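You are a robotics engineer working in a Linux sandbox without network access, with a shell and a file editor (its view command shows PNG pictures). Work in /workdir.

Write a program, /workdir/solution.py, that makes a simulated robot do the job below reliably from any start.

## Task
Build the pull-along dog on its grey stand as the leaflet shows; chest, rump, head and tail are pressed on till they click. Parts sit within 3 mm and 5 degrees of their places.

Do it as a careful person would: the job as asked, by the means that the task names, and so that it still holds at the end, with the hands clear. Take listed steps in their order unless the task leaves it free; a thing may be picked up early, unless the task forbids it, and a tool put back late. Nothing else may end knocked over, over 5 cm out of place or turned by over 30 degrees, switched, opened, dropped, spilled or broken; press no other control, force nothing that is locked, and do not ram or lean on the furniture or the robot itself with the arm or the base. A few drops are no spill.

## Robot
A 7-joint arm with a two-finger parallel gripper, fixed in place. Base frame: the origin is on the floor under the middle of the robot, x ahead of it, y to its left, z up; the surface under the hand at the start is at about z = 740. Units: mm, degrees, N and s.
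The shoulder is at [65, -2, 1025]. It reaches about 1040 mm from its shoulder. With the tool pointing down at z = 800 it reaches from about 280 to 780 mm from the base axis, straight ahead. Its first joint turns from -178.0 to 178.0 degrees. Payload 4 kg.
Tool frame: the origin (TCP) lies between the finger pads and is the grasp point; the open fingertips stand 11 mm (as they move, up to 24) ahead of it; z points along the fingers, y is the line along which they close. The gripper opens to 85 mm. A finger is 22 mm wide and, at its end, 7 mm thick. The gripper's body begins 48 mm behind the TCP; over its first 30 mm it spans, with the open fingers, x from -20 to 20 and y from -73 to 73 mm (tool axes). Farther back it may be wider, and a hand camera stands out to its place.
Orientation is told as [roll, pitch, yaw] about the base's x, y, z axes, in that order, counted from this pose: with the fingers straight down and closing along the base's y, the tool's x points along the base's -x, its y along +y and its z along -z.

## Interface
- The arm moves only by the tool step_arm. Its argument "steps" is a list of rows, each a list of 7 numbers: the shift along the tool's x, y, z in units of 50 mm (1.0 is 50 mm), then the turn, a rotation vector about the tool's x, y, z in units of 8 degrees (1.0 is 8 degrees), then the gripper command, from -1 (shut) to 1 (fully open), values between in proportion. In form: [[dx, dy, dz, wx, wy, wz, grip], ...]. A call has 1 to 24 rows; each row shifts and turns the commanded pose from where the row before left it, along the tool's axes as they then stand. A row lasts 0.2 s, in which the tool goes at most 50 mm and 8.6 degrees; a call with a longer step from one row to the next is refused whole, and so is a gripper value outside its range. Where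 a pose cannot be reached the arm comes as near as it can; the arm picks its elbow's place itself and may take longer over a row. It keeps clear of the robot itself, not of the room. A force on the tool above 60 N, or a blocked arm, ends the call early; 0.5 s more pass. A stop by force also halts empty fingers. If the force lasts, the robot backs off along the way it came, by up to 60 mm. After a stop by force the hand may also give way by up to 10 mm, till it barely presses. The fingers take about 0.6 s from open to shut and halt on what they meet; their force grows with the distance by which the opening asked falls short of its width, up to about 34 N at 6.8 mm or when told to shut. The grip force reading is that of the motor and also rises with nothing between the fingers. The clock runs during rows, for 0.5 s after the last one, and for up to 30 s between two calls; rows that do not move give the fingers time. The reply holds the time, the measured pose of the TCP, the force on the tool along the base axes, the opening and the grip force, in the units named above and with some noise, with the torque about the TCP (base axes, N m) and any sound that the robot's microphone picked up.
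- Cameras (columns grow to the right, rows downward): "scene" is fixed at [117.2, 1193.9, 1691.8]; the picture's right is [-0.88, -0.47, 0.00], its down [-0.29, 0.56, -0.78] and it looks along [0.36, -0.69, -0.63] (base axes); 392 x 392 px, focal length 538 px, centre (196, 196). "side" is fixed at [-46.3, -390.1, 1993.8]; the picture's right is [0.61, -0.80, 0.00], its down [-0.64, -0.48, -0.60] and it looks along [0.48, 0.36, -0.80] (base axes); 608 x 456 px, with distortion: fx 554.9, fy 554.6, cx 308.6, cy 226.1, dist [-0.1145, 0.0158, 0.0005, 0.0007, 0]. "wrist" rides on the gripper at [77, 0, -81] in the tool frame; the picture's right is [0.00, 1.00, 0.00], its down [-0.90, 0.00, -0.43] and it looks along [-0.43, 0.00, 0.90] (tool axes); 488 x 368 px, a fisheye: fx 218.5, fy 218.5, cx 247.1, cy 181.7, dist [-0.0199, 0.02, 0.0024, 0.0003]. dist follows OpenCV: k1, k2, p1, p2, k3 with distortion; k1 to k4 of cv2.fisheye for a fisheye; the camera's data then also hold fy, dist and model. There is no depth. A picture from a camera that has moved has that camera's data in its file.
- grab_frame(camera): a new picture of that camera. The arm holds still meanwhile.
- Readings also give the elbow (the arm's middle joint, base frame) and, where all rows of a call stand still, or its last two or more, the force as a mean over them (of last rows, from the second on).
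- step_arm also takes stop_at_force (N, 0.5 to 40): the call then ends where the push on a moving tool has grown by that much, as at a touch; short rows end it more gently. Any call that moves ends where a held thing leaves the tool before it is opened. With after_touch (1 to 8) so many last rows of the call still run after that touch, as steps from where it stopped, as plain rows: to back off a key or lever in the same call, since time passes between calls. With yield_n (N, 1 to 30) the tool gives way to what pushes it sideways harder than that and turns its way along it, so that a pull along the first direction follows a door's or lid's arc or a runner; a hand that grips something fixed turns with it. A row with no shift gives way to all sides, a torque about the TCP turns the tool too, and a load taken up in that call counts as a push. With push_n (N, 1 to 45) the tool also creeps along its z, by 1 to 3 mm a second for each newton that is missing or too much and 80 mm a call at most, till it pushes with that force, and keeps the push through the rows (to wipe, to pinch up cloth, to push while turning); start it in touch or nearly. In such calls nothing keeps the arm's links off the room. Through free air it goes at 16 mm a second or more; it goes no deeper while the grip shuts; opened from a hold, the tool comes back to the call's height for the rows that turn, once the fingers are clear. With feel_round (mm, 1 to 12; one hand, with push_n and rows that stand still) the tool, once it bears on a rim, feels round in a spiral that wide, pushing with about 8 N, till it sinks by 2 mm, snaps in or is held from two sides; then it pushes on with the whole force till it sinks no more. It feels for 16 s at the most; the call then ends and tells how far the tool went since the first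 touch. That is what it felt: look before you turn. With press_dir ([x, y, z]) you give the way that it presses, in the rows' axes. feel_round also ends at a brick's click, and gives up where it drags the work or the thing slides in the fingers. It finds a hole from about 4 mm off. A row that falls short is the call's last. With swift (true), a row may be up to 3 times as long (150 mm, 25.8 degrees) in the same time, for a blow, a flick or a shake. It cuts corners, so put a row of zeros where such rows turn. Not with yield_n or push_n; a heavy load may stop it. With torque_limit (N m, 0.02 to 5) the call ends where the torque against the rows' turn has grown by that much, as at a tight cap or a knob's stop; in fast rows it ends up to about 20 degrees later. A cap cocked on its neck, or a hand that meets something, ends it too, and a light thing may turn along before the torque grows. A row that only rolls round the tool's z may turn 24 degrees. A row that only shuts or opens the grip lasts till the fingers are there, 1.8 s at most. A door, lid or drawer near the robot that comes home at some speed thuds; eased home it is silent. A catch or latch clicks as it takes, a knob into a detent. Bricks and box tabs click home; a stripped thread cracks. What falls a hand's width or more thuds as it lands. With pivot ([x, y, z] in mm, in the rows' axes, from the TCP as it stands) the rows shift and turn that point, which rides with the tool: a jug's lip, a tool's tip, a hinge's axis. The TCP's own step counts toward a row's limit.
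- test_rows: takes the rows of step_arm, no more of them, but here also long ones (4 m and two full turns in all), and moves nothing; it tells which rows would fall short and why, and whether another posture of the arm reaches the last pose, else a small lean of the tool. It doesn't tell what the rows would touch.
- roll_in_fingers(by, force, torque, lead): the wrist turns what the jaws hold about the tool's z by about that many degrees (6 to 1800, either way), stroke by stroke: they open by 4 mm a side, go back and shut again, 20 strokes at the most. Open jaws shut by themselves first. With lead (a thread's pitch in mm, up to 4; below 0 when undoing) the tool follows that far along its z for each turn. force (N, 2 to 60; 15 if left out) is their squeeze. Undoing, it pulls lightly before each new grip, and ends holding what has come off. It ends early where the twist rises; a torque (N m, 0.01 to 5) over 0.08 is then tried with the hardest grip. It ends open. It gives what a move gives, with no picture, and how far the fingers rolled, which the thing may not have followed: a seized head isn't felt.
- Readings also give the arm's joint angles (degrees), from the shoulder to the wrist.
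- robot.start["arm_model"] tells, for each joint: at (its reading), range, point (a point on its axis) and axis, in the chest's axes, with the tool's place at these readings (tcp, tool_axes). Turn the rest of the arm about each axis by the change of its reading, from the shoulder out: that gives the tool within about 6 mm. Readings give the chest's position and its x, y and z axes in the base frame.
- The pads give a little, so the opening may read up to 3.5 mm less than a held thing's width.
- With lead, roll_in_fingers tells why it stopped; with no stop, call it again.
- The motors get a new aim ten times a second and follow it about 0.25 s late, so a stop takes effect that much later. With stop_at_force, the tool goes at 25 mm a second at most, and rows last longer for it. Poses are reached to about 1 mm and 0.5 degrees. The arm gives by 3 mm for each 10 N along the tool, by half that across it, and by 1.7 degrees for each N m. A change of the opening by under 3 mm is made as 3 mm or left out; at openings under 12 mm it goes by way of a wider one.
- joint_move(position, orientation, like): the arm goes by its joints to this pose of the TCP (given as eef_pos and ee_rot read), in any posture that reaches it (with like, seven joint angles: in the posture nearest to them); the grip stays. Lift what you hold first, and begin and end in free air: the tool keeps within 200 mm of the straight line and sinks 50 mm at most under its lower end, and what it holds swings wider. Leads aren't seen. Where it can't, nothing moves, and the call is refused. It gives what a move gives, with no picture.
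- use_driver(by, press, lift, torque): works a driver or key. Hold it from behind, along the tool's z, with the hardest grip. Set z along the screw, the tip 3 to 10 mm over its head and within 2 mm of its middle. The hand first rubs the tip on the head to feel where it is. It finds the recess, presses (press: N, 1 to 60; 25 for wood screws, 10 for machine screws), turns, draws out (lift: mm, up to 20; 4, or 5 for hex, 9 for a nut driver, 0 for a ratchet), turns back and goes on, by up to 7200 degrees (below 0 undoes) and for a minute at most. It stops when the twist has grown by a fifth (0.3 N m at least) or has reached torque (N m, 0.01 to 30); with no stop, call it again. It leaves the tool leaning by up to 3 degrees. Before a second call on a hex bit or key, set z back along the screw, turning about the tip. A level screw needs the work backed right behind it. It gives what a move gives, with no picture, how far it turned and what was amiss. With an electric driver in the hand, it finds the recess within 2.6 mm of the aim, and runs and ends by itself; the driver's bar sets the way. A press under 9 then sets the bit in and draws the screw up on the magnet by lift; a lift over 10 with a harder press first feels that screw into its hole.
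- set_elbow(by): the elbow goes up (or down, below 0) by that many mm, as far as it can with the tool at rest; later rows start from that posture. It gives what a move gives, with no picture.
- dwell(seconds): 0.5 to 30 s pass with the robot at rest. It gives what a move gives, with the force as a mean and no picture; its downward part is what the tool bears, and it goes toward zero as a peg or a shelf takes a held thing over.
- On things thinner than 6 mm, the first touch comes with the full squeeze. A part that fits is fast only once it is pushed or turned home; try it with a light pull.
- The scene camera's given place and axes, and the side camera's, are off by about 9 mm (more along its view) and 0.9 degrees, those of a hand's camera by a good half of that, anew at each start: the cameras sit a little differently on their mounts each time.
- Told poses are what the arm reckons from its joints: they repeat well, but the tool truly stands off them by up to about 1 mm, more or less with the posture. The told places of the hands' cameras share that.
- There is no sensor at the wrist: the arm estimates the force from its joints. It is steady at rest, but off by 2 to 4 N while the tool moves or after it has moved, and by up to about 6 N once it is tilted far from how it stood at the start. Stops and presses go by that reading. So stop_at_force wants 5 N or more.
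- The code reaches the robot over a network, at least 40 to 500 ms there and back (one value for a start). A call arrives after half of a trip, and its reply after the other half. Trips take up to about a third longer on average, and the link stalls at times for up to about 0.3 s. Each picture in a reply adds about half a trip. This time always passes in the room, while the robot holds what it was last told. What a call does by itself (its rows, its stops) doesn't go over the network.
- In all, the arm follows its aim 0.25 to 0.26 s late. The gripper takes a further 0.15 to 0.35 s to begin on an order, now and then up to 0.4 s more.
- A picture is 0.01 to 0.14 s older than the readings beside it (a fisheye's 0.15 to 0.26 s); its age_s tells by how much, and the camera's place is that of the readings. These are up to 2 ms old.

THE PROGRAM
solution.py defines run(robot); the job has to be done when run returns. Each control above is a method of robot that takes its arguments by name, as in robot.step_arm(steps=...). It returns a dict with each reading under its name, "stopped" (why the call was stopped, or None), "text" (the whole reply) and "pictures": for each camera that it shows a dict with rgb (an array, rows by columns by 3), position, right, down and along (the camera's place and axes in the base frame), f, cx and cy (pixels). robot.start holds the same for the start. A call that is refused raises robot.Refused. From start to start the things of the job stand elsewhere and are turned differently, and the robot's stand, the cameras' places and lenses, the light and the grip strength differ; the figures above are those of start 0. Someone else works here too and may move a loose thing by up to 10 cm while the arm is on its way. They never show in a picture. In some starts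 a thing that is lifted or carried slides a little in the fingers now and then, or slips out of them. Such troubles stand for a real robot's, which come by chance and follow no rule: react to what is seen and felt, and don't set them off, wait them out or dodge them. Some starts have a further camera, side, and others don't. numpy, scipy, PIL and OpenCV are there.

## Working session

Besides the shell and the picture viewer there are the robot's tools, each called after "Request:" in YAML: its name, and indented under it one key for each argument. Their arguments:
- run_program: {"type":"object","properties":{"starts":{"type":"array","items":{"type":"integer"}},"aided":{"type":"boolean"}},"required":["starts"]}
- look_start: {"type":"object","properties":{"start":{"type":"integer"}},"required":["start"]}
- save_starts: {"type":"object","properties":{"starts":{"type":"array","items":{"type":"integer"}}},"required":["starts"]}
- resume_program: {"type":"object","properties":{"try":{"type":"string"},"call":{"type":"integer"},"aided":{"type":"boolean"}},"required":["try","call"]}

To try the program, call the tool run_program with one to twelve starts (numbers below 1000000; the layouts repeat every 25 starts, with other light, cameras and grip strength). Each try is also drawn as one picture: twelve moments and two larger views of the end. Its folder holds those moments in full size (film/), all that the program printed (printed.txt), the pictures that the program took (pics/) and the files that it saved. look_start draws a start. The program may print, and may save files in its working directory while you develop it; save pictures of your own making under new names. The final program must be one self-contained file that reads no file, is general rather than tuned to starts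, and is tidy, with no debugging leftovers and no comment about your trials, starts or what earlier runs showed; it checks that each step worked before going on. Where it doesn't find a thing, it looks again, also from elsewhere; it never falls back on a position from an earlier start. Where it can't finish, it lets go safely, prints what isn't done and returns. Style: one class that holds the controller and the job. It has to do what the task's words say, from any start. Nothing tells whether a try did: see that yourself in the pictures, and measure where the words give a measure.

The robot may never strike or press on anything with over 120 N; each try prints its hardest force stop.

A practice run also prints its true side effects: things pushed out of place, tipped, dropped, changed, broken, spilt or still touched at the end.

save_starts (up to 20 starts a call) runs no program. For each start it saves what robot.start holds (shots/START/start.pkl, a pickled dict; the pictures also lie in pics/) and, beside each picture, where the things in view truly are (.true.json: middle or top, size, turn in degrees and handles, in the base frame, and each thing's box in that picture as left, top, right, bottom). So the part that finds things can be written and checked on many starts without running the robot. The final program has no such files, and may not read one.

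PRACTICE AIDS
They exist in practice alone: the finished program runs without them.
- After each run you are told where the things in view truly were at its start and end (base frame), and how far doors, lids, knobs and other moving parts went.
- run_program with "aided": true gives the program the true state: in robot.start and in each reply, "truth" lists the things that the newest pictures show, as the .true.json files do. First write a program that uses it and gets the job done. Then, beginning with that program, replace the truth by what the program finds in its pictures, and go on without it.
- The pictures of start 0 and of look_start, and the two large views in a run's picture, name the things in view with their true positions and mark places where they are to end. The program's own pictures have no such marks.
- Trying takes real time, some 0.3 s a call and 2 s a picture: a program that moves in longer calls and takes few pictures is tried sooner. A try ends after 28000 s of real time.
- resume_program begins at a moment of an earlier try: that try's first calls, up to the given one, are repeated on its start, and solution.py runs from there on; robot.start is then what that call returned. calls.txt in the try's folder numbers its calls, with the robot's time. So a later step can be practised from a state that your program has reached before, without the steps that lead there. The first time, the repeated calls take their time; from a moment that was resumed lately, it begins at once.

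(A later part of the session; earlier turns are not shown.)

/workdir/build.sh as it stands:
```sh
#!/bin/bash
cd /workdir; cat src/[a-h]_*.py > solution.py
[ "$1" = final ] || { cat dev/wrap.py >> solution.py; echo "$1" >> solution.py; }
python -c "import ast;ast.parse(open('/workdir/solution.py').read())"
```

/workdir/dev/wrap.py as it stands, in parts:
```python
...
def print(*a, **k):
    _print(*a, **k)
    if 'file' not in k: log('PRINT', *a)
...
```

```bash
cd /workdir && cat src/f_find.py dev/wrap.py
```

```text
    # ------------------------------------------------------------ finding things

    def blobs(self, views, colour, least):
        """Patches of a colour that nothing known accounts for: (view, ray), the largest first."""
        found = []
        for view in views:
            camera = self.camera(view)
            patch = (view.shares[colour] * view.lit)[::2, ::2] > 0.5
            rays = view.rays[patch] @ camera[:3, :3].T
            met = self.trace(view, rays, self.items + [view.hand])[1]
            patch[patch] = ~np.isin(met, (colour, PAPER, BLACK, SHADE)) & self.on_table(camera[:3, 3], rays)
            patch = cv2.morphologyEx(patch.astype(np.uint8), cv2.MORPH_OPEN, np.ones((2, 2)))
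            count, labels = cv2.connectedComponents(patch)
            for label in range(1, count):
                rays = view.rays[labels == label] @ camera[:3, :3].T
                ray = unit(rays.mean(0))
                cell = 2 * (TABLE_Z + 20 - camera[2, 3]) / ray[2] / view.lens["f"]
                place = camera[:3, 3] + ray * cell * view.lens["f"] / 2
                if len(rays) * cell ** 2 > least and self.shows(view, place):
                    found.append((len(rays), view, ray))
        return [(view, ray) for _, view, ray in sorted(found, key=lambda blob: -blob[0])]

    def window(self, view, centre, half, count):
        """A square of rays round a place, with how much better each colour explains them than what is known."""
        camera = self.camera(view)
        origin, toward = camera[:3, 3], unit(centre - camera[:3, 3])
        right = unit(np.cross(camera[:3, 1], toward))
        grid = np.linspace(-half, half, count)
        rays = unit(centre - origin + grid[:, None] * right + grid[:, None, None] * np.cross(toward, right))
        pixels = to_pixels(view.lens, rays @ camera[:3, :3])
        rays = rays.reshape(-1, 3)
        shares = np.array([sample(s, pixels).ravel() for s in view.shares])
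        shares[PAPER] = 1 - shares[TABLE]
        shares[BLACK] = shares[SHADE]
        depth, met = self.trace(view, rays, self.items + [view.hand])
        gains = np.log((0.1 + shares) / (0.1 + shares[met, np.arange(len(met))]))
        gains *= (sample(view.lit, pixels).ravel() > 0.9) & self.on_table(origin, rays) & (met != BLACK)
        distance = np.linalg.norm(centre - origin)
        return SimpleNamespace(origin=origin, rays=rays, gains=gains, shares=shares, depth=depth, distance=distance,
                               pixels=(2 * half / count / distance * view.lens["f"]) ** 2)

    @staticmethod
    def worth(item, windows):
        """How much better the windows are explained with the thing there, and how much of it has its colour."""
        back = inverse(item.pose)
        gain, shown, agreed = 0.0, 8.0, 8.0
        for w in windows:
            far, colour = cast(apply(back, w.origin), w.rays @ back[:3, :3].T, item.model)
            front = np.flatnonzero((far < w.depth) & w.gains.any(axis=0))
            gain += w.pixels * w.gains[colour[front], front].sum()
            shown += w.pixels * len(front)
            agreed += w.pixels * w.shares[colour[front], front].sum()
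        return gain, agreed / shown

    def guesses(self, kind, view, ray, floor, askew):
        """Things of this kind, in the ways it can lie on a floor, laid over the patch that the ray points at."""
        model, origin = MODELS[kind], self.camera(view)[:3, 3]
        corners = corners_of(model)
        middle, radius = (corners.min(0) + corners.max(0)) / 2, np.linalg.norm(np.ptp(corners, axis=0)) / 2
        centre = origin + ray * (floor + 20 - origin[2]) / ray[2]
        if kind == "leaflet":
            offsets = box(range(-120, 121, 40), range(-200, 201, 40), [0])
            return [thing(kind, resting(model, Z, centre + by, yaw)) for by in offsets for yaw in range(-20, 21, 10)]
        count, margin = 64, 14
        w = self.window(view, centre, radius * count / (count - 2 * margin), count)
        gains = np.float32(np.where(w.depth < w.distance, np.maximum(w.gains, 0), w.gains)).reshape(-1, count, count)
        grid = w.rays.reshape(count, count, 3)
        inner = grid[margin:-margin, margin:-margin]
        ways = list(itertools.product(PARTS[kind].rests if kind in PARTS else [Z], range(0, 360, 15)))
        matches = []
        for up, yaw in ways + list(itertools.product(ALL_WAYS, range(0, 360, 20))) * askew:
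            T = resting(model, up, centre, yaw, floor)
            back = inverse(shifted(T, centre - apply(T, middle)))
            _, colours = cast(apply(back, origin), inner.reshape(-1, 3) @ back[:3, :3].T, model)
            colours = colours.reshape(inner.shape[:2])
            score = sum(cv2.matchTemplate(gains[c], np.float32(colours == c), cv2.TM_CCORR)
                        for c in np.unique(colours) if c != TABLE)
            i, j = np.add(np.unravel_index(np.argmax(score), score.shape), count // 2 - margin)
            matches.append((score.max(), T, grid[i - 1, j - 1] + grid[i, j]))
        matches.sort(key=lambda match: -match[0])
        things = []
        for _, T, toward in matches[:60 if askew else 24]:
            for lift in (0, 7, 14, 21, 28, 35, 45) if askew else (0,):
                at = apply(T, middle)
                things.append(thing(kind, shifted(T, origin + toward * (at[2] + lift - origin[2]) / toward[2] - at)))
                things[-1].askew = askew
        return things

    def identify(self, views, guesses, rivals=()):
        """Fits the likeliest guesses, and the rivals, to the views and gives the best, if it is good enough."""
        middles = np.array([middle_of(item) for item in guesses + list(rivals)])
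        centre = np.median(middles, axis=0)
        size = max(np.linalg.norm(np.ptp(corners_of(item.model), axis=0)) for item in guesses + list(rivals))
        half = size / 2 + 15 + np.median(np.linalg.norm(middles - centre, axis=1))
        views = sorted([view for view in views if size > 400 or self.shows(view, centre)],
                       key=lambda view: np.linalg.norm(self.camera(view)[:3, 3] - centre))[:4]
        windows = [self.window(view, centre, half, 90) for view in views]
        chosen = list(rivals)
        for item in sorted(guesses, key=lambda item: -self.worth(item, windows)[0]):
            twins = (same_pose(item, o, 12, 25) and angle(item.pose[2, :3], o.pose[2, :3]) < 14 for o in chosen)
            if len(chosen) < 8 and not any(twins):
                chosen.append(item)
        best, most = None, 0.0
        for item in chosen:
            reaches = (4 + size / 30, 2 + size / 50, 2.5, 1.5)
            edges = self.fit(views, [([item], FREE if item.askew else LYING)], reaches)[0]
            gain, agreed = self.worth(item, windows)
            space = min([space_between(item.model, item.pose, other.model, other.pose) for other in self.items
                         if not other.held and (item.kind, other.kind) != ("tail", "block")] + [25])
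            score = gain * (2 + edges) * np.exp(min(space + 2, 0) / 10)
            if agreed > (0.3 if item in rivals and edges > 0.45 else 0.42) and edges > 0.25 and score > most:
                best, most, item.edges, item.score = item, score, edges, score
        return best

    def recognise(self, views, kinds, view, ray, askew, rivals=()):
        """The thing, of one of the kinds, that a ray points at. With `askew` it may also lean, or lie on the dog."""
        origin = self.camera(view)[:3, 3]
        trials = [(TABLE_Z, False, rivals)] + [(TABLE_Z, True, ())] * askew
        for floor in (TABLE_Z + 45, TABLE_Z + 90) if askew else ():
            at = origin + ray * (floor + 20 - origin[2]) / ray[2]
            if any(distance_to(i.model, apply(inverse(i.pose), [at]), 45) < 45 for i in self.items if i.built):
                trials.append((floor, True, ()))
        found = []
        for floor, loosely, others in trials:
            guesses = [guess for kind in kinds for guess in self.guesses(kind, view, ray, floor, loosely)]
            found.append(self.identify(views, guesses, others))
        best = max(filter(None, found), key=lambda item: item.score * (0.95 if item.askew else 1), default=None)
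        if askew and best is not None and best.askew:
            return self.identify(views, turned_over(best), [best])
        return best

    def shows(self, view, point, limit=1100):
        """Whether a point is in the picture, clear of the fingers, and neither far nor seen at a grazing angle."""
        camera = self.camera(view)
        pixel, toward = to_pixels(view.lens, apply(inverse(camera), point)), point - camera[:3, 3]
        return (toward @ toward < limit * max(camera[2, 3] - TABLE_Z, 60)
                and sample(view.lit, pixel[None, None])[0, 0] > 0.9
                and np.isinf(self.trace(view, unit(toward)[None], [view.hand])[0][0]))

    def missing(self):
        return [kind for kind, count in COUNTS.items() if sum(item.kind == kind for item in self.items) < count]

    def search(self, views, askew=False):
        """Looks in the views for whatever is missing."""
        for colour in (GREY, PAPER, ORANGE, RED, BLUE, WOOD, BROWN):
            tried = []
            if colour == BROWN and "tail" in self.missing() and (block := self.find("block")):
                item = self.identify(views, [thing("tail", block.pose @ pose((50 * s, 0, 50))) for s in BOTH])
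                self.items += [item] if item else []
            while kinds := [kind for kind in self.missing() if MAIN_COLOUR[kind] == colour]:
                fresh = [(view, ray) for view, ray in self.blobs(views, colour, LEAST_PATCH[colour])
                         if not any(view is seen and angle(ray, before) < 2 for seen, before in tried)]
                if not fresh or len(tried) > 10:
                    break
                tried.append(fresh[0])
                item = self.recognise(views, kinds, *fresh[0], askew)
                if item is not None:
                    self.items.append(item)

    def loose(self, kind=None):
        return [item for item in self.items
                if item.kind in PARTS and kind in (None, item.kind) and not item.built and not item.held]

    def reidentify(self, views, part, askew=False):
        """Finds a part anew where it was thought to be; it stays the same thing if it lies much as before."""
        self.forget(part)
        middle = middle_of(part)
        view = min(views, key=lambda view: np.linalg.norm(self.camera(view)[:3, 3] - middle))
        ray = unit(middle - self.camera(view)[:3, 3])
        found = self.recognise(views, [part.kind], view, ray, askew, [part])
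        if found is not None:
            found.views = views
            self.items.append(found)
        return found

    def inspect(self, part):
        """Looks at a part from all sides, allowing for any way that it may lie or lean."""
        views = self.look_round(middle_of(part), 170)
        return self.reidentify(views, part, askew=True) if views else part

    def presence(self, item, views):
        """How well a thing's colours show where it is thought to be: 1 or more if it seems to be there."""
        middle, known = middle_of(item), self.items
        near = [view for view in views if self.shows(view, middle, 700)]
        size = np.linalg.norm(np.ptp(corners_of(item.model), axis=0))
        self.forget(item)
        agreed = self.worth(item, [self.window(view, middle, size / 2, 40) for view in near])[1]
        self.items = known
        return agreed / LEAST_AGREED[item.kind]

    def review(self, views, known=None):
        """Checks the loose things against new views. Tells whether any has turned up in a new place."""
        before = list(self.items)
        checked = [(item, self.presence(item, views)) for item in self.loose() + [self.find("block")]
                   if item not in (None, known)]
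        self.forget(*[item for item, presence in checked if presence < 1])
        self.search(views)
        for item, presence in checked:
            if 0.4 < presence < 1 and item.kind in self.missing():
                self.items.append(item)
        return not all(any(same_pose(item, old, 8, 15) for old in before) for item in self.items)

    def survey(self, radius=600.0, side=90):
        """Looks over the whole table from above."""
        self.set_gap(OPEN)
        views = []
        for azimuth in sorted((38, 17, -4, -25, -46), reverse=self.tool[1, 3] > 0):
            self.travel(upright_tool(radius * heading(azimuth) + 1020 * Z, azimuth + side))
            views.append(self.look())
        if self.find("stand") is None:
            self.fit(views, [], (20, 14, 8, 4, 2), mount=MOUNT * (1, 1, 1, 0.01, 0.01, 0.01))
        self.review(views)
        return views

    def explore(self):
        """Looks for what is missing from one side after another."""
        for radius, side in ((600, 90), (560, 270), (480, 180)):
            known, views = list(self.items), self.survey(radius, side)
            self.forget(*[item for item in self.loose() if item not in known and item.edges < 0.55])
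            known = list(self.items)
            self.search(views, askew=True)
            for item in self.loose():
                if item not in known:
                    self.inspect(item)
            if not set(self.missing()) & set(PARTS):
                break

    def look_round(self, point, distance, yaws=(90, 180, 270)):
        """Close views of a point from several sides."""
        self.set_gap(OPEN)
        azimuth, views = bearing(point), []
        lean = pose(turn=np.clip((np.hypot(*point[:2]) - 640) / 6, 0, 45) * heading(azimuth - 90))
        for yaw in sorted(yaws, reverse=self.joints[6] > 0):
            for further, tilt in itertools.product((0, 60), (-15, 0, 20)):
                tool = lean @ upright_tool((0, 0, 0), azimuth + yaw) @ pose(turn=tilt * Y)
                tool = shifted(tool, point - apply(tool, CAMERA_PLACE + (distance + further) * CAMERA_AXIS))
                if postures(tool[None])[1][0] < 8 and self.space_at(tool, OPEN) > 20:
                    self.travel(tool)
                    views.append(self.look())
                    break
        return views

    def calibrate(self, views):
        """Fits the stand, and the camera's seat on its mount, to views from all sides."""
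        stand = self.find("stand")
        views = views + self.look_round(middle_of(stand), 220)
        level = LYING * (1, 1, 0.3, 0.2, 0.2, 1)
        if self.fit(views, [([stand], level)], (8, 5, 3, 2, 1.5, 1.5), mount=MOUNT)[0] < 0.5:
            self.forget(stand)
            raise RuntimeError("the stand was not seen well")
        if stand.pose[1, 0] < 0:
            stand.pose = stand.pose @ pose(turn=180 * Z)  # the dog faces the robot's left
        stand.built = True
        for item in self.items:
            if item is not stand:
                self.fit(views, [([item], LYING / 2)], (3, 2))
        return views[-3:]



# ---- development wrapper
import pickle, time, traceback, re, sys
np.set_printoptions(precision=1, suppress=True, linewidth=200)
LOG = open('log.txt', 'w'); SHOTS = []
class Spy:
    def __init__(s, robot): s.r = robot; s.start = robot.start; s.Refused = robot.Refused; s.n = 0; s.t = 0; s.truth = None
    def __getattr__(s, name):
        f = getattr(s.r, name)
        def call(**k):
            if BUILDER: flush(BUILDER[0])
            o = f(**k); s.n += 1; s.t = o.get('t', s.t); s.truth = o.get('truth', s.truth)
            opts = {a: (np.round(b, 2).tolist() if a == 'press_dir' else b) for a, b in k.items() if a not in ('steps', 'position', 'orientation', 'like', 'camera', 'seconds')}
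            extra = [l for l in o['text'].split('\n') if not re.match(r'(t|eef_pos|ee_rot|force|ft_torque|finger_gap|gripper_force|joint angles|elbow|chest position|chest axes|mean force|joints allow a turn about the tool.s z of):', l) and l.strip()]
            if name != 'grab_frame' and (opts and list(opts) != ['stop_at_force'] or extra or VERBOSE or sys._getframe(2).f_code.co_name == 'set_gap' and k['steps'][0][6] == -1):
                log(f"    {name}{len(k.get('steps', ''))} {opts} p={o['eef_pos']} F={o['force']} gap={o['finger_gap']} gf={o['gripper_force']}", ' | '.join(extra).replace('the force on the tool changed by as much as was asked; the commanded pose now lies on the row', 'TOUCH').replace("'s line, as far along as the tool got", '')[:400])
            return o
        return call
VERBOSE = False; PEND = []; BUILDER = []
def flush(s):
    while PEND:
        p = PEND.pop(); p['after'] = [(i.kind, i.pose.copy(), i.held, i.built, i.askew) for i in s.items]; pickle.dump(p, PK); PK.flush()
def log(*a):
    print(f'[{SPY.n} {SPY.t:.0f}s]', *a, file=LOG, flush=True)
def brief(x):
    if isinstance(x, SimpleNamespace) and hasattr(x, 'kind'): return f"{x.kind}@{middle_of(x)}" + (f" e={x.edges:.2f}" if hasattr(x, 'edges') else '')
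    if isinstance(x, np.ndarray) and x.shape == (4, 4): return f"T{x[:3,3].round().astype(int)}"
    if isinstance(x, (list, tuple)): return '[' + ' '.join(brief(y) for y in x[:4]) + ']' if len(x) < 5 else f'[{len(x)}]'
    if isinstance(x, SimpleNamespace): return 'v'
    if isinstance(x, float): return f'{x:.2f}'
    return str(x)
def proud(s):
    if s.load is not None and s.steps_left():
        d = (s.tool @ s.load.pose - s.goal_of(s.steps_left()[0]))[:3, 3]
        if np.abs(d).max() < 35: log('   proud', d)
class Dev(DogBuilder):
    def measure_load(s, at_dog=False):
        before, seat = s.load.pose, s.load.seat
        e = DogBuilder.measure_load(s, at_dog); p = s.load
        a = ('held', (p.pose - before)[:3, 3], turn_of(p.pose @ inverse(before)), round(e, 2)) + (('SLIDE',) if p.seat is not seat else ())
        if SPY.truth:
            m = apply(s.tool, middle_of(p)); T = [t for t in SPY.truth if p.kind in t['name'] and 'centre' in t]
            if T: t = min(T, key=lambda t: np.linalg.norm(t['centre'] - m)); a += ('ERR', (m - t['centre']) @ s.tool[:3, :3], 'tilt', t.get('tilt'))
        log('  ', *a); return e
    def misfit(s, part, views):
        r = DogBuilder.misfit(s, part, views); log('   seat', part.kind, round(r, 1)); return r
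    def release(s):
        proud(s); return DogBuilder.release(s)
    def look(s):
        v = DogBuilder.look(s)
        p = dict(v.lens); p['rgb'] = cv2.imencode('.png', p['rgb'])[1]
        p.update(tcp=s.tool[:3, 3], R=s.tool[:3, :3], gap=s.gap, truth=SPY.truth, call=SPY.n, mount=s.mount.copy(),
                 items=[(i.kind, i.pose.copy(), i.held, i.built, i.askew) for i in s.items])
        flush(s); PEND.append(p); SHOTS.append(0); log('   shot', len(SHOTS) - 1, 'q', s.joints.round().astype(int))
        return v
def traced(name, before):
    f = getattr(DogBuilder, name)
    def g(s, *a, **k):
        if before: log(name, *map(brief, a))
        t = time.process_time(); r = f(s, *a, **k)
        if not before: log(' ', name, *map(brief, a), '->', brief(r), f'{time.process_time()-t:.1f}s')
        return r
    setattr(Dev, name, g)
for nm in 'survey calibrate mount_part take put_down insert explore recover inspect press_home check_dog sweep'.split():
    if hasattr(DogBuilder, nm): traced(nm, True)
for nm in 'reidentify'.split(): traced(nm, False)
def _plan(s, part, goals=()):
    r = DogBuilder.plan(s, part, goals)
    if sys._getframe(1).f_code.co_name == 'fetch' or r is None: log('  plan', brief(part), 'NONE' if r is None else f"w{r.width:.0f} tip{apply(r.grasp, (0, 0, tip_ahead(r.width))).round().astype(int)} tilt {angle((part.pose @ r.grasp)[:3, 2], -Z):.0f}>{angle((r.target @ r.grasp)[:3, 2], -Z):.0f} final={r.last}", '' if goals else 'ASIDE')
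    return r
Dev.plan = _plan
def _review(s, views, known=None):
    a = list(s.items); r = DogBuilder.review(s, views, known)
    if r or len(a) != len(s.items): log('  review gone', *[brief(i) for i in a if not any(i is j for j in s.items)], 'new', *[brief(i) for i in s.items if not any(i is j for j in a)][:3], 'missing', s.missing())
    return r
Dev.review = _review
_print = print
def print(*a, **k):
    _print(*a, **k)
    if 'file' not in k: log('PRINT', *a)
STATE = JOB = None
def preload(b):
    b.mount = np.array(STATE[1])
    for k, T, h, built, a in STATE[0]:
        T = np.array(T); it = thing(k, pose(T[:3, 3], Rotation.from_matrix(T[:3, :3]).as_matrix())); it.held, it.built, it.askew, it.edges = h, built, a, 0.7; b.items.append(it)
        if h: b.load, it.seat, it.width, b.grip = it, it.pose, b.gap, -1.0
    for n, (k, _, _) in enumerate(STEPS):
        for it in b.items:
            if it.built and it.kind == k and it.step is None and np.linalg.norm(middle_of(it) - middle_of(thing(k, b.goal_of(n)))) < 8:
                it.step, it.clicked = n, bool(PARTS[k].press_at); break
def run(robot):
    global SPY, PK
    SPY = Spy(robot); PK = open('views.pkl', 'wb'); b = Dev(SPY); BUILDER.append(b)
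    if STATE: preload(b)
    try: (JOB or Dev.build)(b)
    except Exception: log(traceback.format_exc()[-700:]); print(traceback.format_exc()[-200:])
    flush(b); log('mount', b.mount[:3, 3], turn_of(b.mount), 'cpu', time.process_time())
    log('items', *[brief(i).split(' e=')[0] for i in b.items])
# ---- fault injection (dev): DROP = kinds dropped once over their place; NOPRESS = no hard press in the grip
DROP = set(); NOPRESS = False; DROPPED = set(); RNG = np.random.default_rng()
def _line_up(s, place, hover):
    k = s.load.kind
    if k in DROP and k not in DROPPED:
        DROPPED.add(k); by = np.r_[RNG.normal(0, 10), RNG.normal(-10, 20), 0]
        T = shifted(s.tool, by + 15 * Z)
        while s.space_at(T, s.gap + 10, load=s.load) < 4: T = shifted(T, 5 * Z)
        s.move(shifted(s.tool, (T - s.tool)[2, 3] * Z), T); lost, s.load = s.load, None; s.forget(lost); s.set_gap(min(s.gap + 9, OPEN)); s.set_gap(s.gap)
        log('DROPPED', k, by); raise RuntimeError(f'test drop of the {k}')
    return DogBuilder.line_up(s, place, hover)
Dev.line_up = _line_up
def _press(s, force, **o):
    proud(s)
    if NOPRESS and s.load is not None and PARTS[s.load.kind].press_at and not o and not s.clicked: return
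    return DogBuilder.press(s, force, **o)
Dev.press = _press
#FLAGS
```

View /workdir/runs/025_start133/film.png

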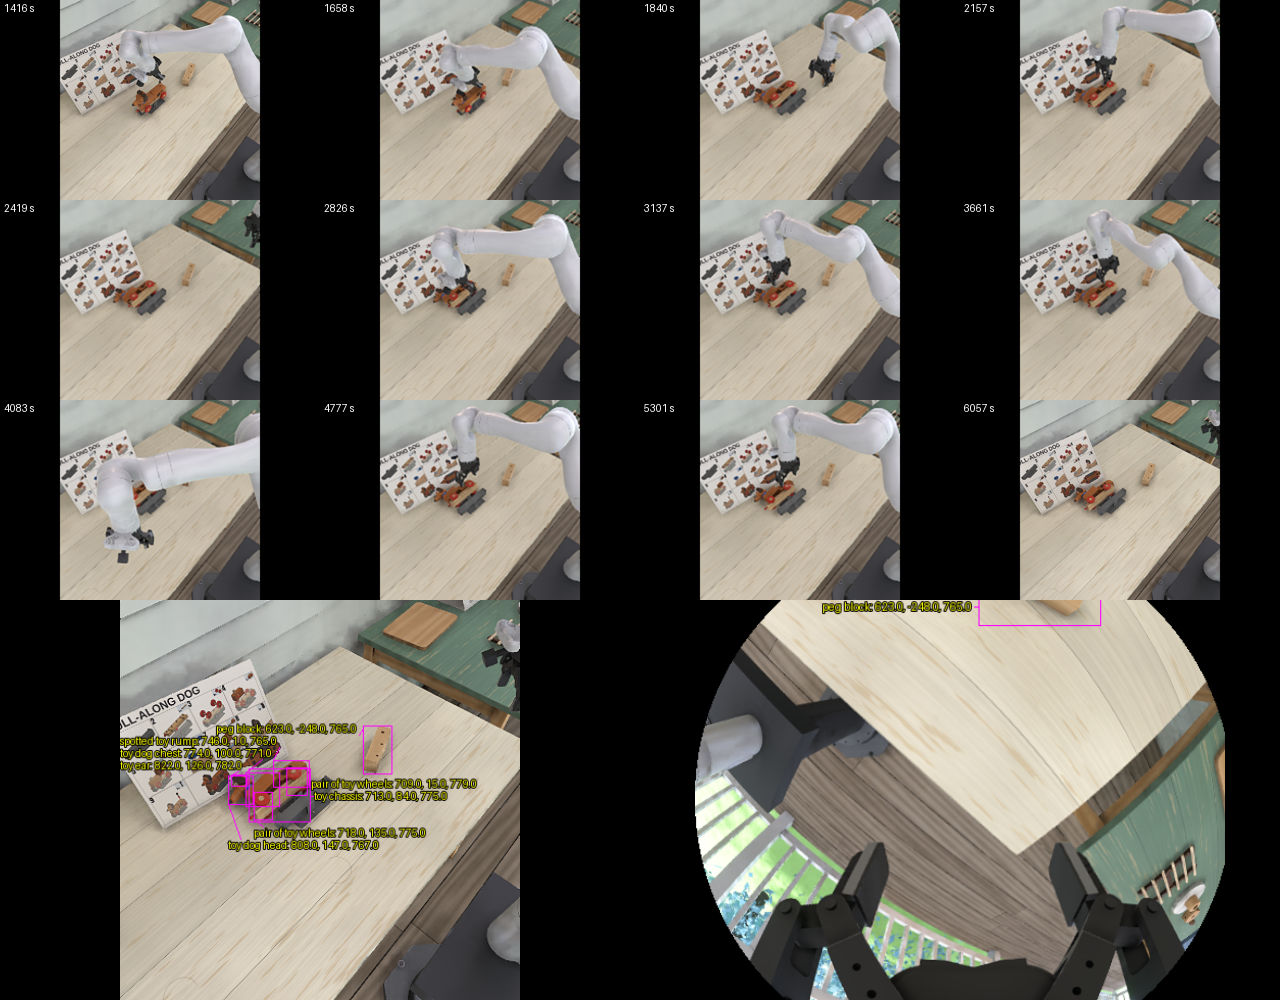

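```bash
cd /workdir && ls runs/025_start133 | head; head -3 runs/025_start133/calls.txt | cut -c1-250; grep -n -i -E "force|stop" runs/025_start133/calls.txt | head -5 | cut -c1-250; sed -n '1025,1040p' runs/025_start133/calls.txt | cut -c1-200; echo; sed -n '1025,1036p' runs/022_start133/calls.txt | cut -c1-200; head -20 runs/025_start133/log.txt | cut -c1-300
```

```text
calls.txt
film
film.png
log.txt
pics
printed.txt
solution.py
views.pkl
1 1.2 s step_arm
2 4.8 s step_arm
3 5.8 s step_arm
1025 1788.8 s step_arm
1026 1789.9 s dwell
1027 1790.0 s grab_frame
1028 1795.3 s step_arm
1029 1798.7 s step_arm
1030 1799.4 s step_arm
1031 1800.5 s dwell
1032 1800.6 s grab_frame
1033 1802.9 s step_arm
1034 1805.1 s step_arm
1035 1808.3 s joint_move
1036 1811.2 s step_arm
1037 1812.8 s step_arm
1038 1813.9 s dwell
1039 1814.0 s grab_frame
1040 1819.4 s step_arm

1025 1804.8 s step_arm
1026 1805.9 s dwell
1027 1806.0 s grab_frame
1028 1811.3 s step_arm
1029 1814.5 s step_arm
1030 1815.2 s step_arm
1031 1816.3 s dwell
1032 1816.4 s grab_frame
1033 1829.3 s step_arm
1034 1830.5 s step_arm
1035 1831.7 s step_arm
1036 1832.9 s step_arm
[0 0s] mount_part
[0 0s]   plan tail@[592.8 -40.8 748.1] e=0.70 NONE 
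[0 0s] inspect tail@[592.8 -40.8 748.1] e=0.70
[1 1803s]     step_arm3 {} p=[594.3, -19.2, 874.7] F=[1.4, 1.0, -0.7] gap=84.8 gf=0.1 stops so far: 1, the hardest at 60 N
[2 1805s]     step_arm4 {} p=[593.7, -20.0, 1009.0] F=[1.8, -1.1, -1.2] gap=84.8 gf=0.0 stops so far: 1, the hardest at 60 N
[3 1808s]     joint_move0 {} p=[520.1, -17.1, 1039.6] F=[1.7, -0.1, 0.0] gap=84.8 gf=0.0 stops so far: 1, the hardest at 60 N
[4 1811s]     step_arm8 {} p=[593.9, -18.8, 1040.1] F=[0.4, -0.6, -0.7] gap=84.8 gf=0.1 stops so far: 1, the hardest at 60 N
[5 1813s]     step_arm5 {} p=[594.5, -19.3, 873.9] F=[1.3, -1.1, -2.8] gap=84.8 gf=0.1 stops so far: 1, the hardest at 60 N
[6 1814s]     dwell0 {} p=[594.5, -19.4, 874.4] F=[1.2, -0.8, -3.4] gap=84.8 gf=0.1 stops so far: 1, the hardest at 60 N
[7 1814s]    shot 0 q [-2 40 -1 82  1 58 87]
[8 1819s]     step_arm19 {} p=[564.7, -38.9, 872.7] F=[0.6, -1.6, -2.2] gap=84.8 gf=0.1 stops so far: 1, the hardest at 60 N
[9 1820s]     step_arm2 {} p=[564.3, -38.7, 814.4] F=[0.5, 0.2, -2.0] gap=84.8 gf=0.0 stops so far: 1, the hardest at 60 N
[10 1822s]     dwell0 {} p=[564.4, -38.7, 814.1] F=[0.3, -0.3, -2.0] gap=84.8 gf=0.0 stops so far: 1, the hardest at 60 N
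[11 1822s]    shot 1 q [  3  34  11 115 -30  13  29]
[12 1828s]     step_arm22 {} p=[593.7, -66.2, 865.0] F=[0.2, 0.3, -1.1] gap=84.8 gf=0.0 stops so far: 1, the hardest at 60 N
[13 1830s]     step_arm7 {} p=[589.5, -94.8, 864.1] F=[0.8, -0.1, -0.4] gap=84.8 gf=0.1 stops so far: 1, the hardest at 60 N
[14 1830s]     step_arm1 {} p=[589.8, -94.3, 864.2] F=[0.8, 0.1, -0.4] gap=84.8 gf=0.1 stops so far: 1, the hardest at 60 N
[15 1831s]     dwell0 {} p=[589.8, -94.3, 864.3] F=[0.7, -0.1, -0.5] gap=84.8 gf=0.0 stops so far: 1, the hardest at 60 N
[16 1831s]    shot 2 q [  2  47  37  80 -42  72 -48]
[16 1831s]   reidentify [v v v] tail@[593.  -38.4 748.1] e=0.70 -> None 7.0s
```

```bash
cd /workdir && python - <<'E'
a=[l.split() for l in open('runs/022_start133/calls.txt')]
b=[l.split() for l in open('runs/025_start133/calls.txt')]
last=0
for x,y in zip(a[:1032],b[:1032]):
    d=float(x[1])-float(y[1])
    if abs(d-last)>0.6: print(x,y,round(d,1)); 
    last=d
E
ls runs/025_start133/film runs/025_start133/pics | head -30; ls runs/025_start133/pics | wc -l
```

```text
['892', '1536.5', 's', 'step_arm'] ['892', '1537.0', 's', 'step_arm'] -0.5
['896', '1541.9', 's', 'step_arm'] ['896', '1541.5', 's', 'step_arm'] 0.4
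['948', '1656.5', 's', 'step_arm'] ['948', '1658.2', 's', 'step_arm'] -1.7
['958', '1683.5', 's', 'step_arm'] ['958', '1676.3', 's', 'step_arm'] 7.2
['968', '1711.2', 's', 'step_arm'] ['968', '1694.5', 's', 'step_arm'] 16.7
['978', '1728.6', 's', 'step_arm'] ['978', '1712.5', 's', 'step_arm'] 16.1
['996', '1760.1', 's', 'step_arm'] ['996', '1743.6', 's', 'step_arm'] 16.5
['997', '1761.6', 's', 'step_arm'] ['997', '1744.4', 's', 'step_arm'] 17.2
['1006', '1773.4', 's', 'step_arm'] ['1006', '1756.7', 's', 'step_arm'] 16.7
['1007', '1774.2', 's', 'step_arm'] ['1007', '1758.2', 's', 'step_arm'] 16.0
runs/025_start133/film:
00_1416s.png
01_1658s.png
02_1840s.png
03_2157s.png
04_2419s.png
05_2826s.png
06_3137s.png
07_3661s.png
08_4083s.png
09_4777s.png
10_5301s.png
11_6057s.png

runs/025_start133/pics:
1099_wrist.json
1099_wrist.png
1106_wrist.json
1106_wrist.png
1110_wrist.json
1110_wrist.png
1115_wrist.json
1115_wrist.png
1123_wrist.json
1123_wrist.png
1127_wrist.json
1127_wrist.png
1131_wrist.json
1131_wrist.png
1135_wrist.json
812
```

```bash
cd /workdir && awk 'length>120{print FILENAME": "FNR}' src/*.py; python dev/unused.py; ./build.sh "DROP = {'tail', 'ear'}" && tail -2 solution.py
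```

```text
src/g_plan.py: 119
unused def run
unused def run
run {'PK'}
unused def __init__
unused def __init__
unused def __getattr__
field identity 216
global _
global _
#FLAGS
DROP = {'tail', 'ear'}
```

Request:
run_program:
  starts: [164,165,169,158,151,152]

```text
start 164: the program ran to its end; ended at 4731 s after 2325 calls; force stops 1, the hardest at 77 N; side effects: none; picture: runs/026_start164/film.png
truly, at the start (base frame, mm): toy chassis middle [439.0, 150.0, 755.0], turned 89.0 degrees; pair of toy wheels middle [722.0, 222.0, 762.0], turned -92.0 degrees; pair of toy wheels middle [567.0, 189.0, 762.0], turned -80.0 degrees; toy collar middle [743.0, 320.0, 745.0], turned -130.0 degrees; toy ear middle [740.0, -262.0, 746.0], turned 174.0 degrees; toy ear middle [553.0, 8.0, 747.0], turned 154.0 degrees; toy dog chest middle [768.0, -453.0, 760.0], turned 82.0 degrees; spotted toy rump middle [447.0, -219.0, 762.0], turned -169.0 degrees; toy dog head middle [581.0, -135.0, 761.0], turned 168.0 degrees; toy tail middle [570.0, -425.0, 811.0], turned -99.0 degrees
truly, at the end (base frame, mm): toy chassis middle [294.0, 249.0, 770.0], turned 137.0 degrees; pair of toy wheels middle [614.0, 379.0, 762.0], turned 39.0 degrees; pair of toy wheels middle [330.0, 213.0, 777.0], turned 169.0 degrees; toy collar middle [373.0, 246.0, 770.0], turned 133.0 degrees; toy ear middle [392.0, 276.0, 783.0], turned -43.0 degrees; toy ear middle [397.0, 274.0, 752.0], turned 135.0 degrees; toy dog chest middle [349.0, 250.0, 770.0], turned 137.0 degrees; spotted toy rump middle [675.0, 294.0, 762.0], turned 85.0 degrees; toy dog head middle [406.0, 252.0, 772.0], turned 137.0 degrees; toy tail middle [449.0, -219.0, 748.0], turned 84.0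 degrees
Setback: the ear slipped out of the fingers
Setback: the fingers did not close rightly on the chest
Setback: test drop of the ear
Setback: the ear slipped out of the fingers
Setback: the ear slipped out of the fingers
Setback: the tail slipped out of the fingers
Setback: test drop of the tail
Setback: the tail could not be brought into a fitting grasp
Setback: the tail slipped out of the fingers
Setback: the tail slipped out of the fingers
Setback: the tail shifted too far in the fingers
Setback: a move was stopped: stopped in row 14: the force on the tool passed its limit at 77 N (the readings are from after the stop); the commanded pose is now the measured one
Setback: the hand met something on its way to the chassis
Setback: the hand met something on its way to the chassis
Setback: the hand met something on its way to the chassis
Not done: chassis, wheels, wheels, collar, ear, ear, tail.

start 165: the program ran to its end; ended at 2237 s after 1207 calls; force stops 0; side effects: none; picture: runs/026_start165/film.png
truly, at the start (base frame, mm): toy chassis middle [552.0, 455.0, 755.0], turned 91.0 degrees; pair of toy wheels middle [711.0, 158.0, 762.0], turned -98.0 degrees; pair of toy wheels middle [642.0, 245.0, 762.0], turned -119.0 degrees; toy collar middle [542.0, 242.0, 745.0], turned -105.0 degrees; toy ear middle [681.0, 23.0, 767.0], turned 27.0 degrees; toy ear middle [756.0, -156.0, 746.0], turned -23.0 degrees; toy dog chest middle [394.0, -226.0, 760.0], turned -146.0 degrees; spotted toy rump middle [699.0, -387.0, 762.0], turned 107.0 degrees; toy dog head middle [626.0, -163.0, 761.0], turned -6.0 degrees; toy tail middle [790.0, -367.0, 811.0], turned -84.0 degrees
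truly, at the end (base frame, mm): toy chassis middle [650.0, 54.0, 785.0], turned -91.0 degrees; pair of toy wheels middle [649.0, -15.0, 782.0], turned -91.0 degrees; pair of toy wheels middle [651.0, 105.0, 782.0], turned -91.0 degrees; toy collar middle [651.0, 113.0, 837.0], turned -47.0 degrees; toy ear middle [666.0, 108.0, 870.0], turned 88.0 degrees; toy ear middle [636.0, 110.0, 870.0], turned -93.0 degrees; toy dog chest middle [651.0, 93.0, 823.0], turned -91.0 degrees; spotted toy rump middle [649.0, -3.0, 810.0], turned -91.0 degrees; toy dog head middle [652.0, 133.0, 863.0], turned -92.0 degrees; toy tail middle [540.0, -199.0, 748.0], turned 110.0 degrees
Setback: test drop of the ear
Setback: test drop of the tail
Setback: the tail did not go in
Setback: the tail did not go in
Setback: there is no grasp for the tail
Setback: there is no grasp for the tail
Setback: the tail did not go in
Setback: the tail shifted too far in the fingers
Setback: there is no grasp for the tail
Setback: the hand met something on its way to the ear
Setback: the ear could not be made out from close by
Not done: ear, ear, tail.

start 169: the program ran to its end; ended at 1357 s after 696 calls; force stops 0; side effects: none; picture: runs/026_start169/film.png
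truly, at the start (base frame, mm): toy chassis middle [454.0, -102.0, 755.0], turned 72.0 degrees; pair of toy wheels middle [701.0, -112.0, 762.0], turned -63.0 degrees; pair of toy wheels middle [718.0, 94.0, 762.0], turned -59.0 degrees; toy collar middle [636.0, 224.0, 745.0], turned 47.0 degrees; toy ear middle [626.0, -506.0, 746.0], turned -71.0 degrees; toy ear middle [584.0, -263.0, 768.0], turned -82.0 degrees; toy dog chest middle [525.0, -473.0, 760.0], turned 173.0 degrees; spotted toy rump middle [480.0, -330.0, 762.0], turned -39.0 degrees; toy dog head middle [728.0, -260.0, 761.0], turned -36.0 degrees; toy tail middle [759.0, -506.0, 811.0], turned -93.0 degrees; peg block middle [762.0, -456.0, 765.0], turned -93.0 degrees
truly, at the end (base frame, mm): toy chassis middle [600.0, -196.0, 785.0], turned -89.0 degrees; pair of toy wheels middle [599.0, -145.0, 782.0], turned -89.0 degrees; pair of toy wheels middle [601.0, -265.0, 782.0], turned -89.0 degrees; toy collar middle [598.0, -137.0, 837.0], turned -43.0 degrees; toy ear middle [584.0, -140.0, 870.0], turned -91.0 degrees; toy ear middle [614.0, -141.0, 870.0], turned 88.0 degrees; toy dog chest middle [599.0, -157.0, 823.0], turned -90.0 degrees; spotted toy rump middle [600.0, -253.0, 810.0], turned -89.0 degrees; toy dog head middle [600.0, -116.0, 863.0], turned -92.0 degrees; toy tail middle [600.0, -271.0, 853.0], turned 11.0 degrees
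Setback: test drop of the ear
Setback: test drop of the tail
Setback: the tail slipped out of the fingers
The dog is built.

start 158: the program ran to its end; ended at 3022 s after 1708 calls; force stops 0; side effects: pup ear1 on the floor; picture: runs/026_start158/film.png
truly, at the start (base frame, mm): toy chassis middle [491.0, 215.0, 755.0], turned -49.0 degrees; pair of toy wheels middle [721.0, 206.0, 762.0], turned -108.0 degrees; pair of toy wheels middle [667.0, 361.0, 762.0], turned -104.0 degrees; toy collar middle [557.0, 354.0, 745.0], turned -24.0 degrees; toy ear middle [548.0, 18.0, 746.0], turned 141.0 degrees; toy ear middle [622.0, -413.0, 746.0], turned 133.0 degrees; toy dog chest middle [394.0, -292.0, 760.0], turned -131.0 degrees; spotted toy rump middle [409.0, -132.0, 762.0], turned 78.0 degrees; toy dog head middle [636.0, -100.0, 761.0], turned -84.0 degrees; toy tail middle [641.0, -295.0, 811.0], turned -68.0 degrees
truly, at the end (base frame, mm): toy chassis middle [650.0, 54.0, 785.0], turned -90.0 degrees; pair of toy wheels middle [650.0, 105.0, 782.0], turned -90.0 degrees; pair of toy wheels middle [651.0, -15.0, 782.0], turned -90.0 degrees; toy collar middle [650.0, 113.0, 837.0], turned -114.0 degrees; toy ear middle [450.0, -104.0, 6.0], turned -134.0 degrees; toy ear middle [634.0, 110.0, 870.0], turned -91.0 degrees; toy dog chest middle [649.0, 93.0, 823.0], turned -90.0 degrees; spotted toy rump middle [650.0, -3.0, 810.0], turned -90.0 degrees; toy dog head middle [649.0, 134.0, 863.0], turned -90.0 degrees; toy tail middle [641.0, -295.0, 811.0], turned -68.0 degrees
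Setback: test drop of the ear
Setback: the ear could not be found
Setback: the ear could not be found
Setback: the ear could not be found
Setback: there is no grasp for the ear
Setback: there is no grasp for the ear
Setback: there is no grasp for the ear
Setback: the ear could not be found
Setback: the ear could not be found
Setback: the ear could not be found
Setback: there is no grasp for the ear
Not done: ear, tail.

start 151: the program ran to its end; ended at 997 s after 564 calls; force stops 0; side effects: none; picture: runs/026_start151/film.png
truly, at the start (base frame, mm): toy chassis middle [369.0, 263.0, 755.0], turned 61.0 degrees; pair of toy wheels middle [538.0, 247.0, 762.0], turned -102.0 degrees; pair of toy wheels middle [596.0, 359.0, 762.0], turned -93.0 degrees; toy collar middle [702.0, 364.0, 745.0], turned -94.0 degrees; toy ear middle [500.0, 64.0, 746.0], turned 177.0 degrees; toy ear middle [667.0, -211.0, 746.0], turned -153.0 degrees; toy dog chest middle [557.0, -69.0, 760.0], turned -135.0 degrees; spotted toy rump middle [356.0, -232.0, 762.0], turned 62.0 degrees; toy dog head middle [716.0, 9.0, 761.0], turned 29.0 degrees; toy tail middle [581.0, -318.0, 811.0], turned -112.0 degrees; peg block middle [600.0, -272.0, 765.0], turned -112.0 degrees
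truly, at the end (base frame, mm): toy chassis middle [600.0, 104.0, 785.0], turned -91.0 degrees; pair of toy wheels middle [601.0, 156.0, 782.0], turned -91.0 degrees; pair of toy wheels middle [600.0, 36.0, 782.0], turned -91.0 degrees; toy collar middle [601.0, 163.0, 837.0], turned -17.0 degrees; toy ear middle [586.0, 160.0, 870.0], turned -91.0 degrees; toy ear middle [617.0, 159.0, 870.0], turned 90.0 degrees; toy dog chest middle [601.0, 143.0, 823.0], turned -90.0 degrees; spotted toy rump middle [600.0, 47.0, 810.0], turned -90.0 degrees; toy dog head middle [601.0, 184.0, 863.0], turned -91.0 degrees; toy tail middle [600.0, 29.0, 853.0], turned 23.0 degrees
Setback: test drop of the ear
Setback: test drop of the tail
The dog is built.

start 152: the program ran to its end; ended at 1252 s after 641 calls; force stops 0; side effects: none; picture: runs/026_start152/film.png
truly, at the start (base frame, mm): toy chassis middle [491.0, 364.0, 755.0], turned -138.0 degrees; pair of toy wheels middle [710.0, 198.0, 762.0], turned -74.0 degrees; pair of toy wheels middle [683.0, 379.0, 762.0], turned -114.0 degrees; toy collar middle [487.0, 546.0, 745.0], turned 9.0 degrees; toy ear middle [558.0, -363.0, 746.0], turned 14.0 degrees; toy ear middle [586.0, -52.0, 746.0], turned -125.0 degrees; toy dog chest middle [744.0, -63.0, 760.0], turned -106.0 degrees; spotted toy rump middle [418.0, -108.0, 762.0], turned -88.0 degrees; toy dog head middle [656.0, 11.0, 761.0], turned 57.0 degrees; toy tail middle [656.0, -219.0, 811.0], turned -72.0 degrees; peg block middle [640.0, -172.0, 765.0], turned -72.0 degrees
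truly, at the end (base frame, mm): toy chassis middle [600.0, 104.0, 785.0], turned -89.0 degrees; pair of toy wheels middle [599.0, 155.0, 782.0], turned -89.0 degrees; pair of toy wheels middle [602.0, 36.0, 782.0], turned -89.0 degrees; toy collar middle [599.0, 163.0, 837.0], turned -98.0 degrees; toy ear middle [615.0, 160.0, 870.0], turned 91.0 degrees; toy ear middle [584.0, 159.0, 871.0], turned -89.0 degrees; toy dog chest middle [599.0, 143.0, 823.0], turned -89.0 degrees; spotted toy rump middle [601.0, 47.0, 810.0], turned -89.0 degrees; toy dog head middle [599.0, 184.0, 863.0], turned -89.0 degrees; toy tail middle [601.0, 29.0, 853.0], turned -60.0 degrees; peg block middle [640.0, -172.0, 765.0], turned -72.0 degrees
Setback: test drop of the ear
Setback: test drop of the tail
The dog is built.
```

```bash
cd /workdir && grep -n -E "PRINT|DROPPED|sweep" runs/026_start164/log.txt | cut -c1-170 | head -24; n=$(grep -n "77 N" runs/026_start164/log.txt | head -1 | cut -d: -f1); sed -n "$((n-45)),$((n+1))p" runs/026_start164/log.txt | cut -c1-230
```

```text
24:[58 135s] PRINT Setback: the ear slipped out of the fingers
107:[190 352s] PRINT Setback: the fingers did not close rightly on the chest
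237:[422 809s] DROPPED ear [  0.6 -46.4   0. ]
238:[422 809s] PRINT Setback: test drop of the ear
262:[477 904s] PRINT Setback: the ear slipped out of the fingers
312:[604 1179s] PRINT Setback: the ear slipped out of the fingers
413:[811 1587s] PRINT Setback: the tail slipped out of the fingers
449:[893 1743s] DROPPED tail [ 4.3 -9.   0. ]
450:[893 1743s] PRINT Setback: test drop of the tail
593:[1237 2417s] PRINT Setback: the tail could not be brought into a fitting grasp
648:[1331 2621s] PRINT Setback: the tail slipped out of the fingers
702:[1420 2812s] PRINT Setback: the tail slipped out of the fingers
778:[1582 3145s] PRINT Setback: the tail shifted too far in the fingers
848:[1768 3514s] PRINT Setback: a move was stopped: stopped in row 14: the force on the tool passed its limit at 77 N (the readings are from after the stop); the commande
1136:[2017 4075s] PRINT Setback: the hand met something on its way to the chassis
1330:[2187 4431s] PRINT Setback: the hand met something on its way to the chassis
1479:[2320 4722s] PRINT Setback: the hand met something on its way to the chassis
1486:[2325 4731s] PRINT Not done: chassis, wheels, wheels, collar, ear, ear, tail.
[1633 3242s]    seat wheels inf
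[1633 3242s] inspect wheels@[601.8 -15.  781.2] e=0.46
[1638 3258s]    shot 290 q [ -3  44  14  81 -28  62 -62]
[1642 3266s]    shot 291 q [-2 55  0 56  0 84  0]
[1647 3275s]    shot 292 q [-15  44 -22  82  18  58  77]
[1647 3275s]   reidentify [v v v] wheels@[601.5 -15.9 781.2] e=0.26 -> wheels@[601.5 -15.9 781.2] e=0.26 8.0s
[1647 3275s]    seat wheels inf
[1647 3275s] inspect wheels@[601.5 104.5 781.2] e=0.56
[1652 3291s]    shot 293 q [ 14  45 -19  72  29  72  60]
[1656 3298s]    shot 294 q [ 10  62  -4  32   4 100  -2]
[1660 3306s]    shot 295 q [  0  42   6  74 -20  69 -68]
[1660 3306s]   reidentify [v v v] wheels@[601.5 104.4 781.1] e=0.37 -> wheels@[601.5 104.4 781.1] e=0.37 8.7s
[1660 3306s]    seat chassis inf
[1660 3306s] inspect chassis@[604.9 229.6 785.7] e=0.86
[1665 3322s]    shot 296 q [ 28  47  10  72  -8  61 -86]
[1670 3331s]    shot 297 q [20 62 -9 40  7 92 -5]
[1675 3340s]    shot 298 q [ 22  51 -22  69  34  69  60]
[1675 3340s]   reidentify [v v v] chassis@[605.1 229.4 785.7] e=0.86 -> None 4.4s
[1675 3340s] explore
[1675 3340s] survey 600 90
[1682 3360s]    shot 299 q [ 44  35   4  62  -2  82 -92]
[1686 3366s]    shot 300 q [ 24  33  10  65  -6  82 -88]
[1690 3371s]    shot 301 q [  4  33  17  66 -10  82 -82]
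[1694 3377s]    shot 302 q [-16  35  24  64 -13  83 -78]
[1698 3383s]    shot 303 q [-36  37  30  61 -17  85 -74]
[1698 3383s] survey 560 270
[1707 3402s]    shot 304 q [-70  35 -36  70  20  82  80]
[1713 3411s]    shot 305 q [-33  28  -8  74   4  78  90]
[1717 3417s]    shot 306 q [-14  28 -15  75   7  77  85]
[1721 3423s]    shot 307 q [  5  30 -23  74  11  78  80]
[1725 3429s]    shot 308 q [ 26  32 -29  71  15  80  74]
[1725 3429s] survey 480 180
[1733 3443s]    shot 309 q [52 19 13 89 -4 73 -1]
[1737 3449s]    shot 310 q [36 18 23 91 -7 72  5]
[1741 3455s]    shot 311 q [ 20  18  33  92 -10  73  11]
[1748 3470s]    shot 312 q [-10  18  25  91  -8  72  11]
[1752 3476s]    shot 313 q [-29  21  33  89 -11  74  17]
[1752 3476s]   plan wheels@[601.5 -15.9 781.2] e=0.26 w70 tip[  6   0 -10] tilt 30>30 final=True ASIDE
[1759 3492s]    shot 314 q [-31  52 -20  77 -15  62 114]
[1759 3492s]   reidentify [v v v v] wheels@[601.4 -15.7 781.4] e=0.25 -> wheels@[601.4 -15.7 781.4] e=0.25 0.5s
[1759 3492s] take wheels@[601.4 -15.7 781.4] e=0.25 T[-2  0  4] 70.00
[1763 3500s]     step_arm3 {} p=[601.7, -21.0, 788.8] F=[0.4, -5.2, 5.7] gap=69.9 gf=26.0 
[1766 3503s]    shot 315 q [-29  52 -21  80 -15  58 112]
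[1766 3503s]    held [0.2 0.7 0.2] [-0.   0.4  0.1] 0.13
[1766 3503s] put_down T[440 370 762] T[440 370 762]
[1768 3514s]     step_arm22 {} p=[532.3, 188.1, 935.3] F=[-0.3, 0.9, 2.2] gap=69.9 gf=25.3 heard: pop | stops so far: 1, the hardest at 77 N | stopped in row 14: the force on the tool passed its limit at 77 N (the readings are fro
[1768 3514s] PRINT Setback: a move was stopped: stopped in row 14: the force on the tool passed its limit at 77 N (the readings are from after the stop); the commanded pose is now the measured one
```

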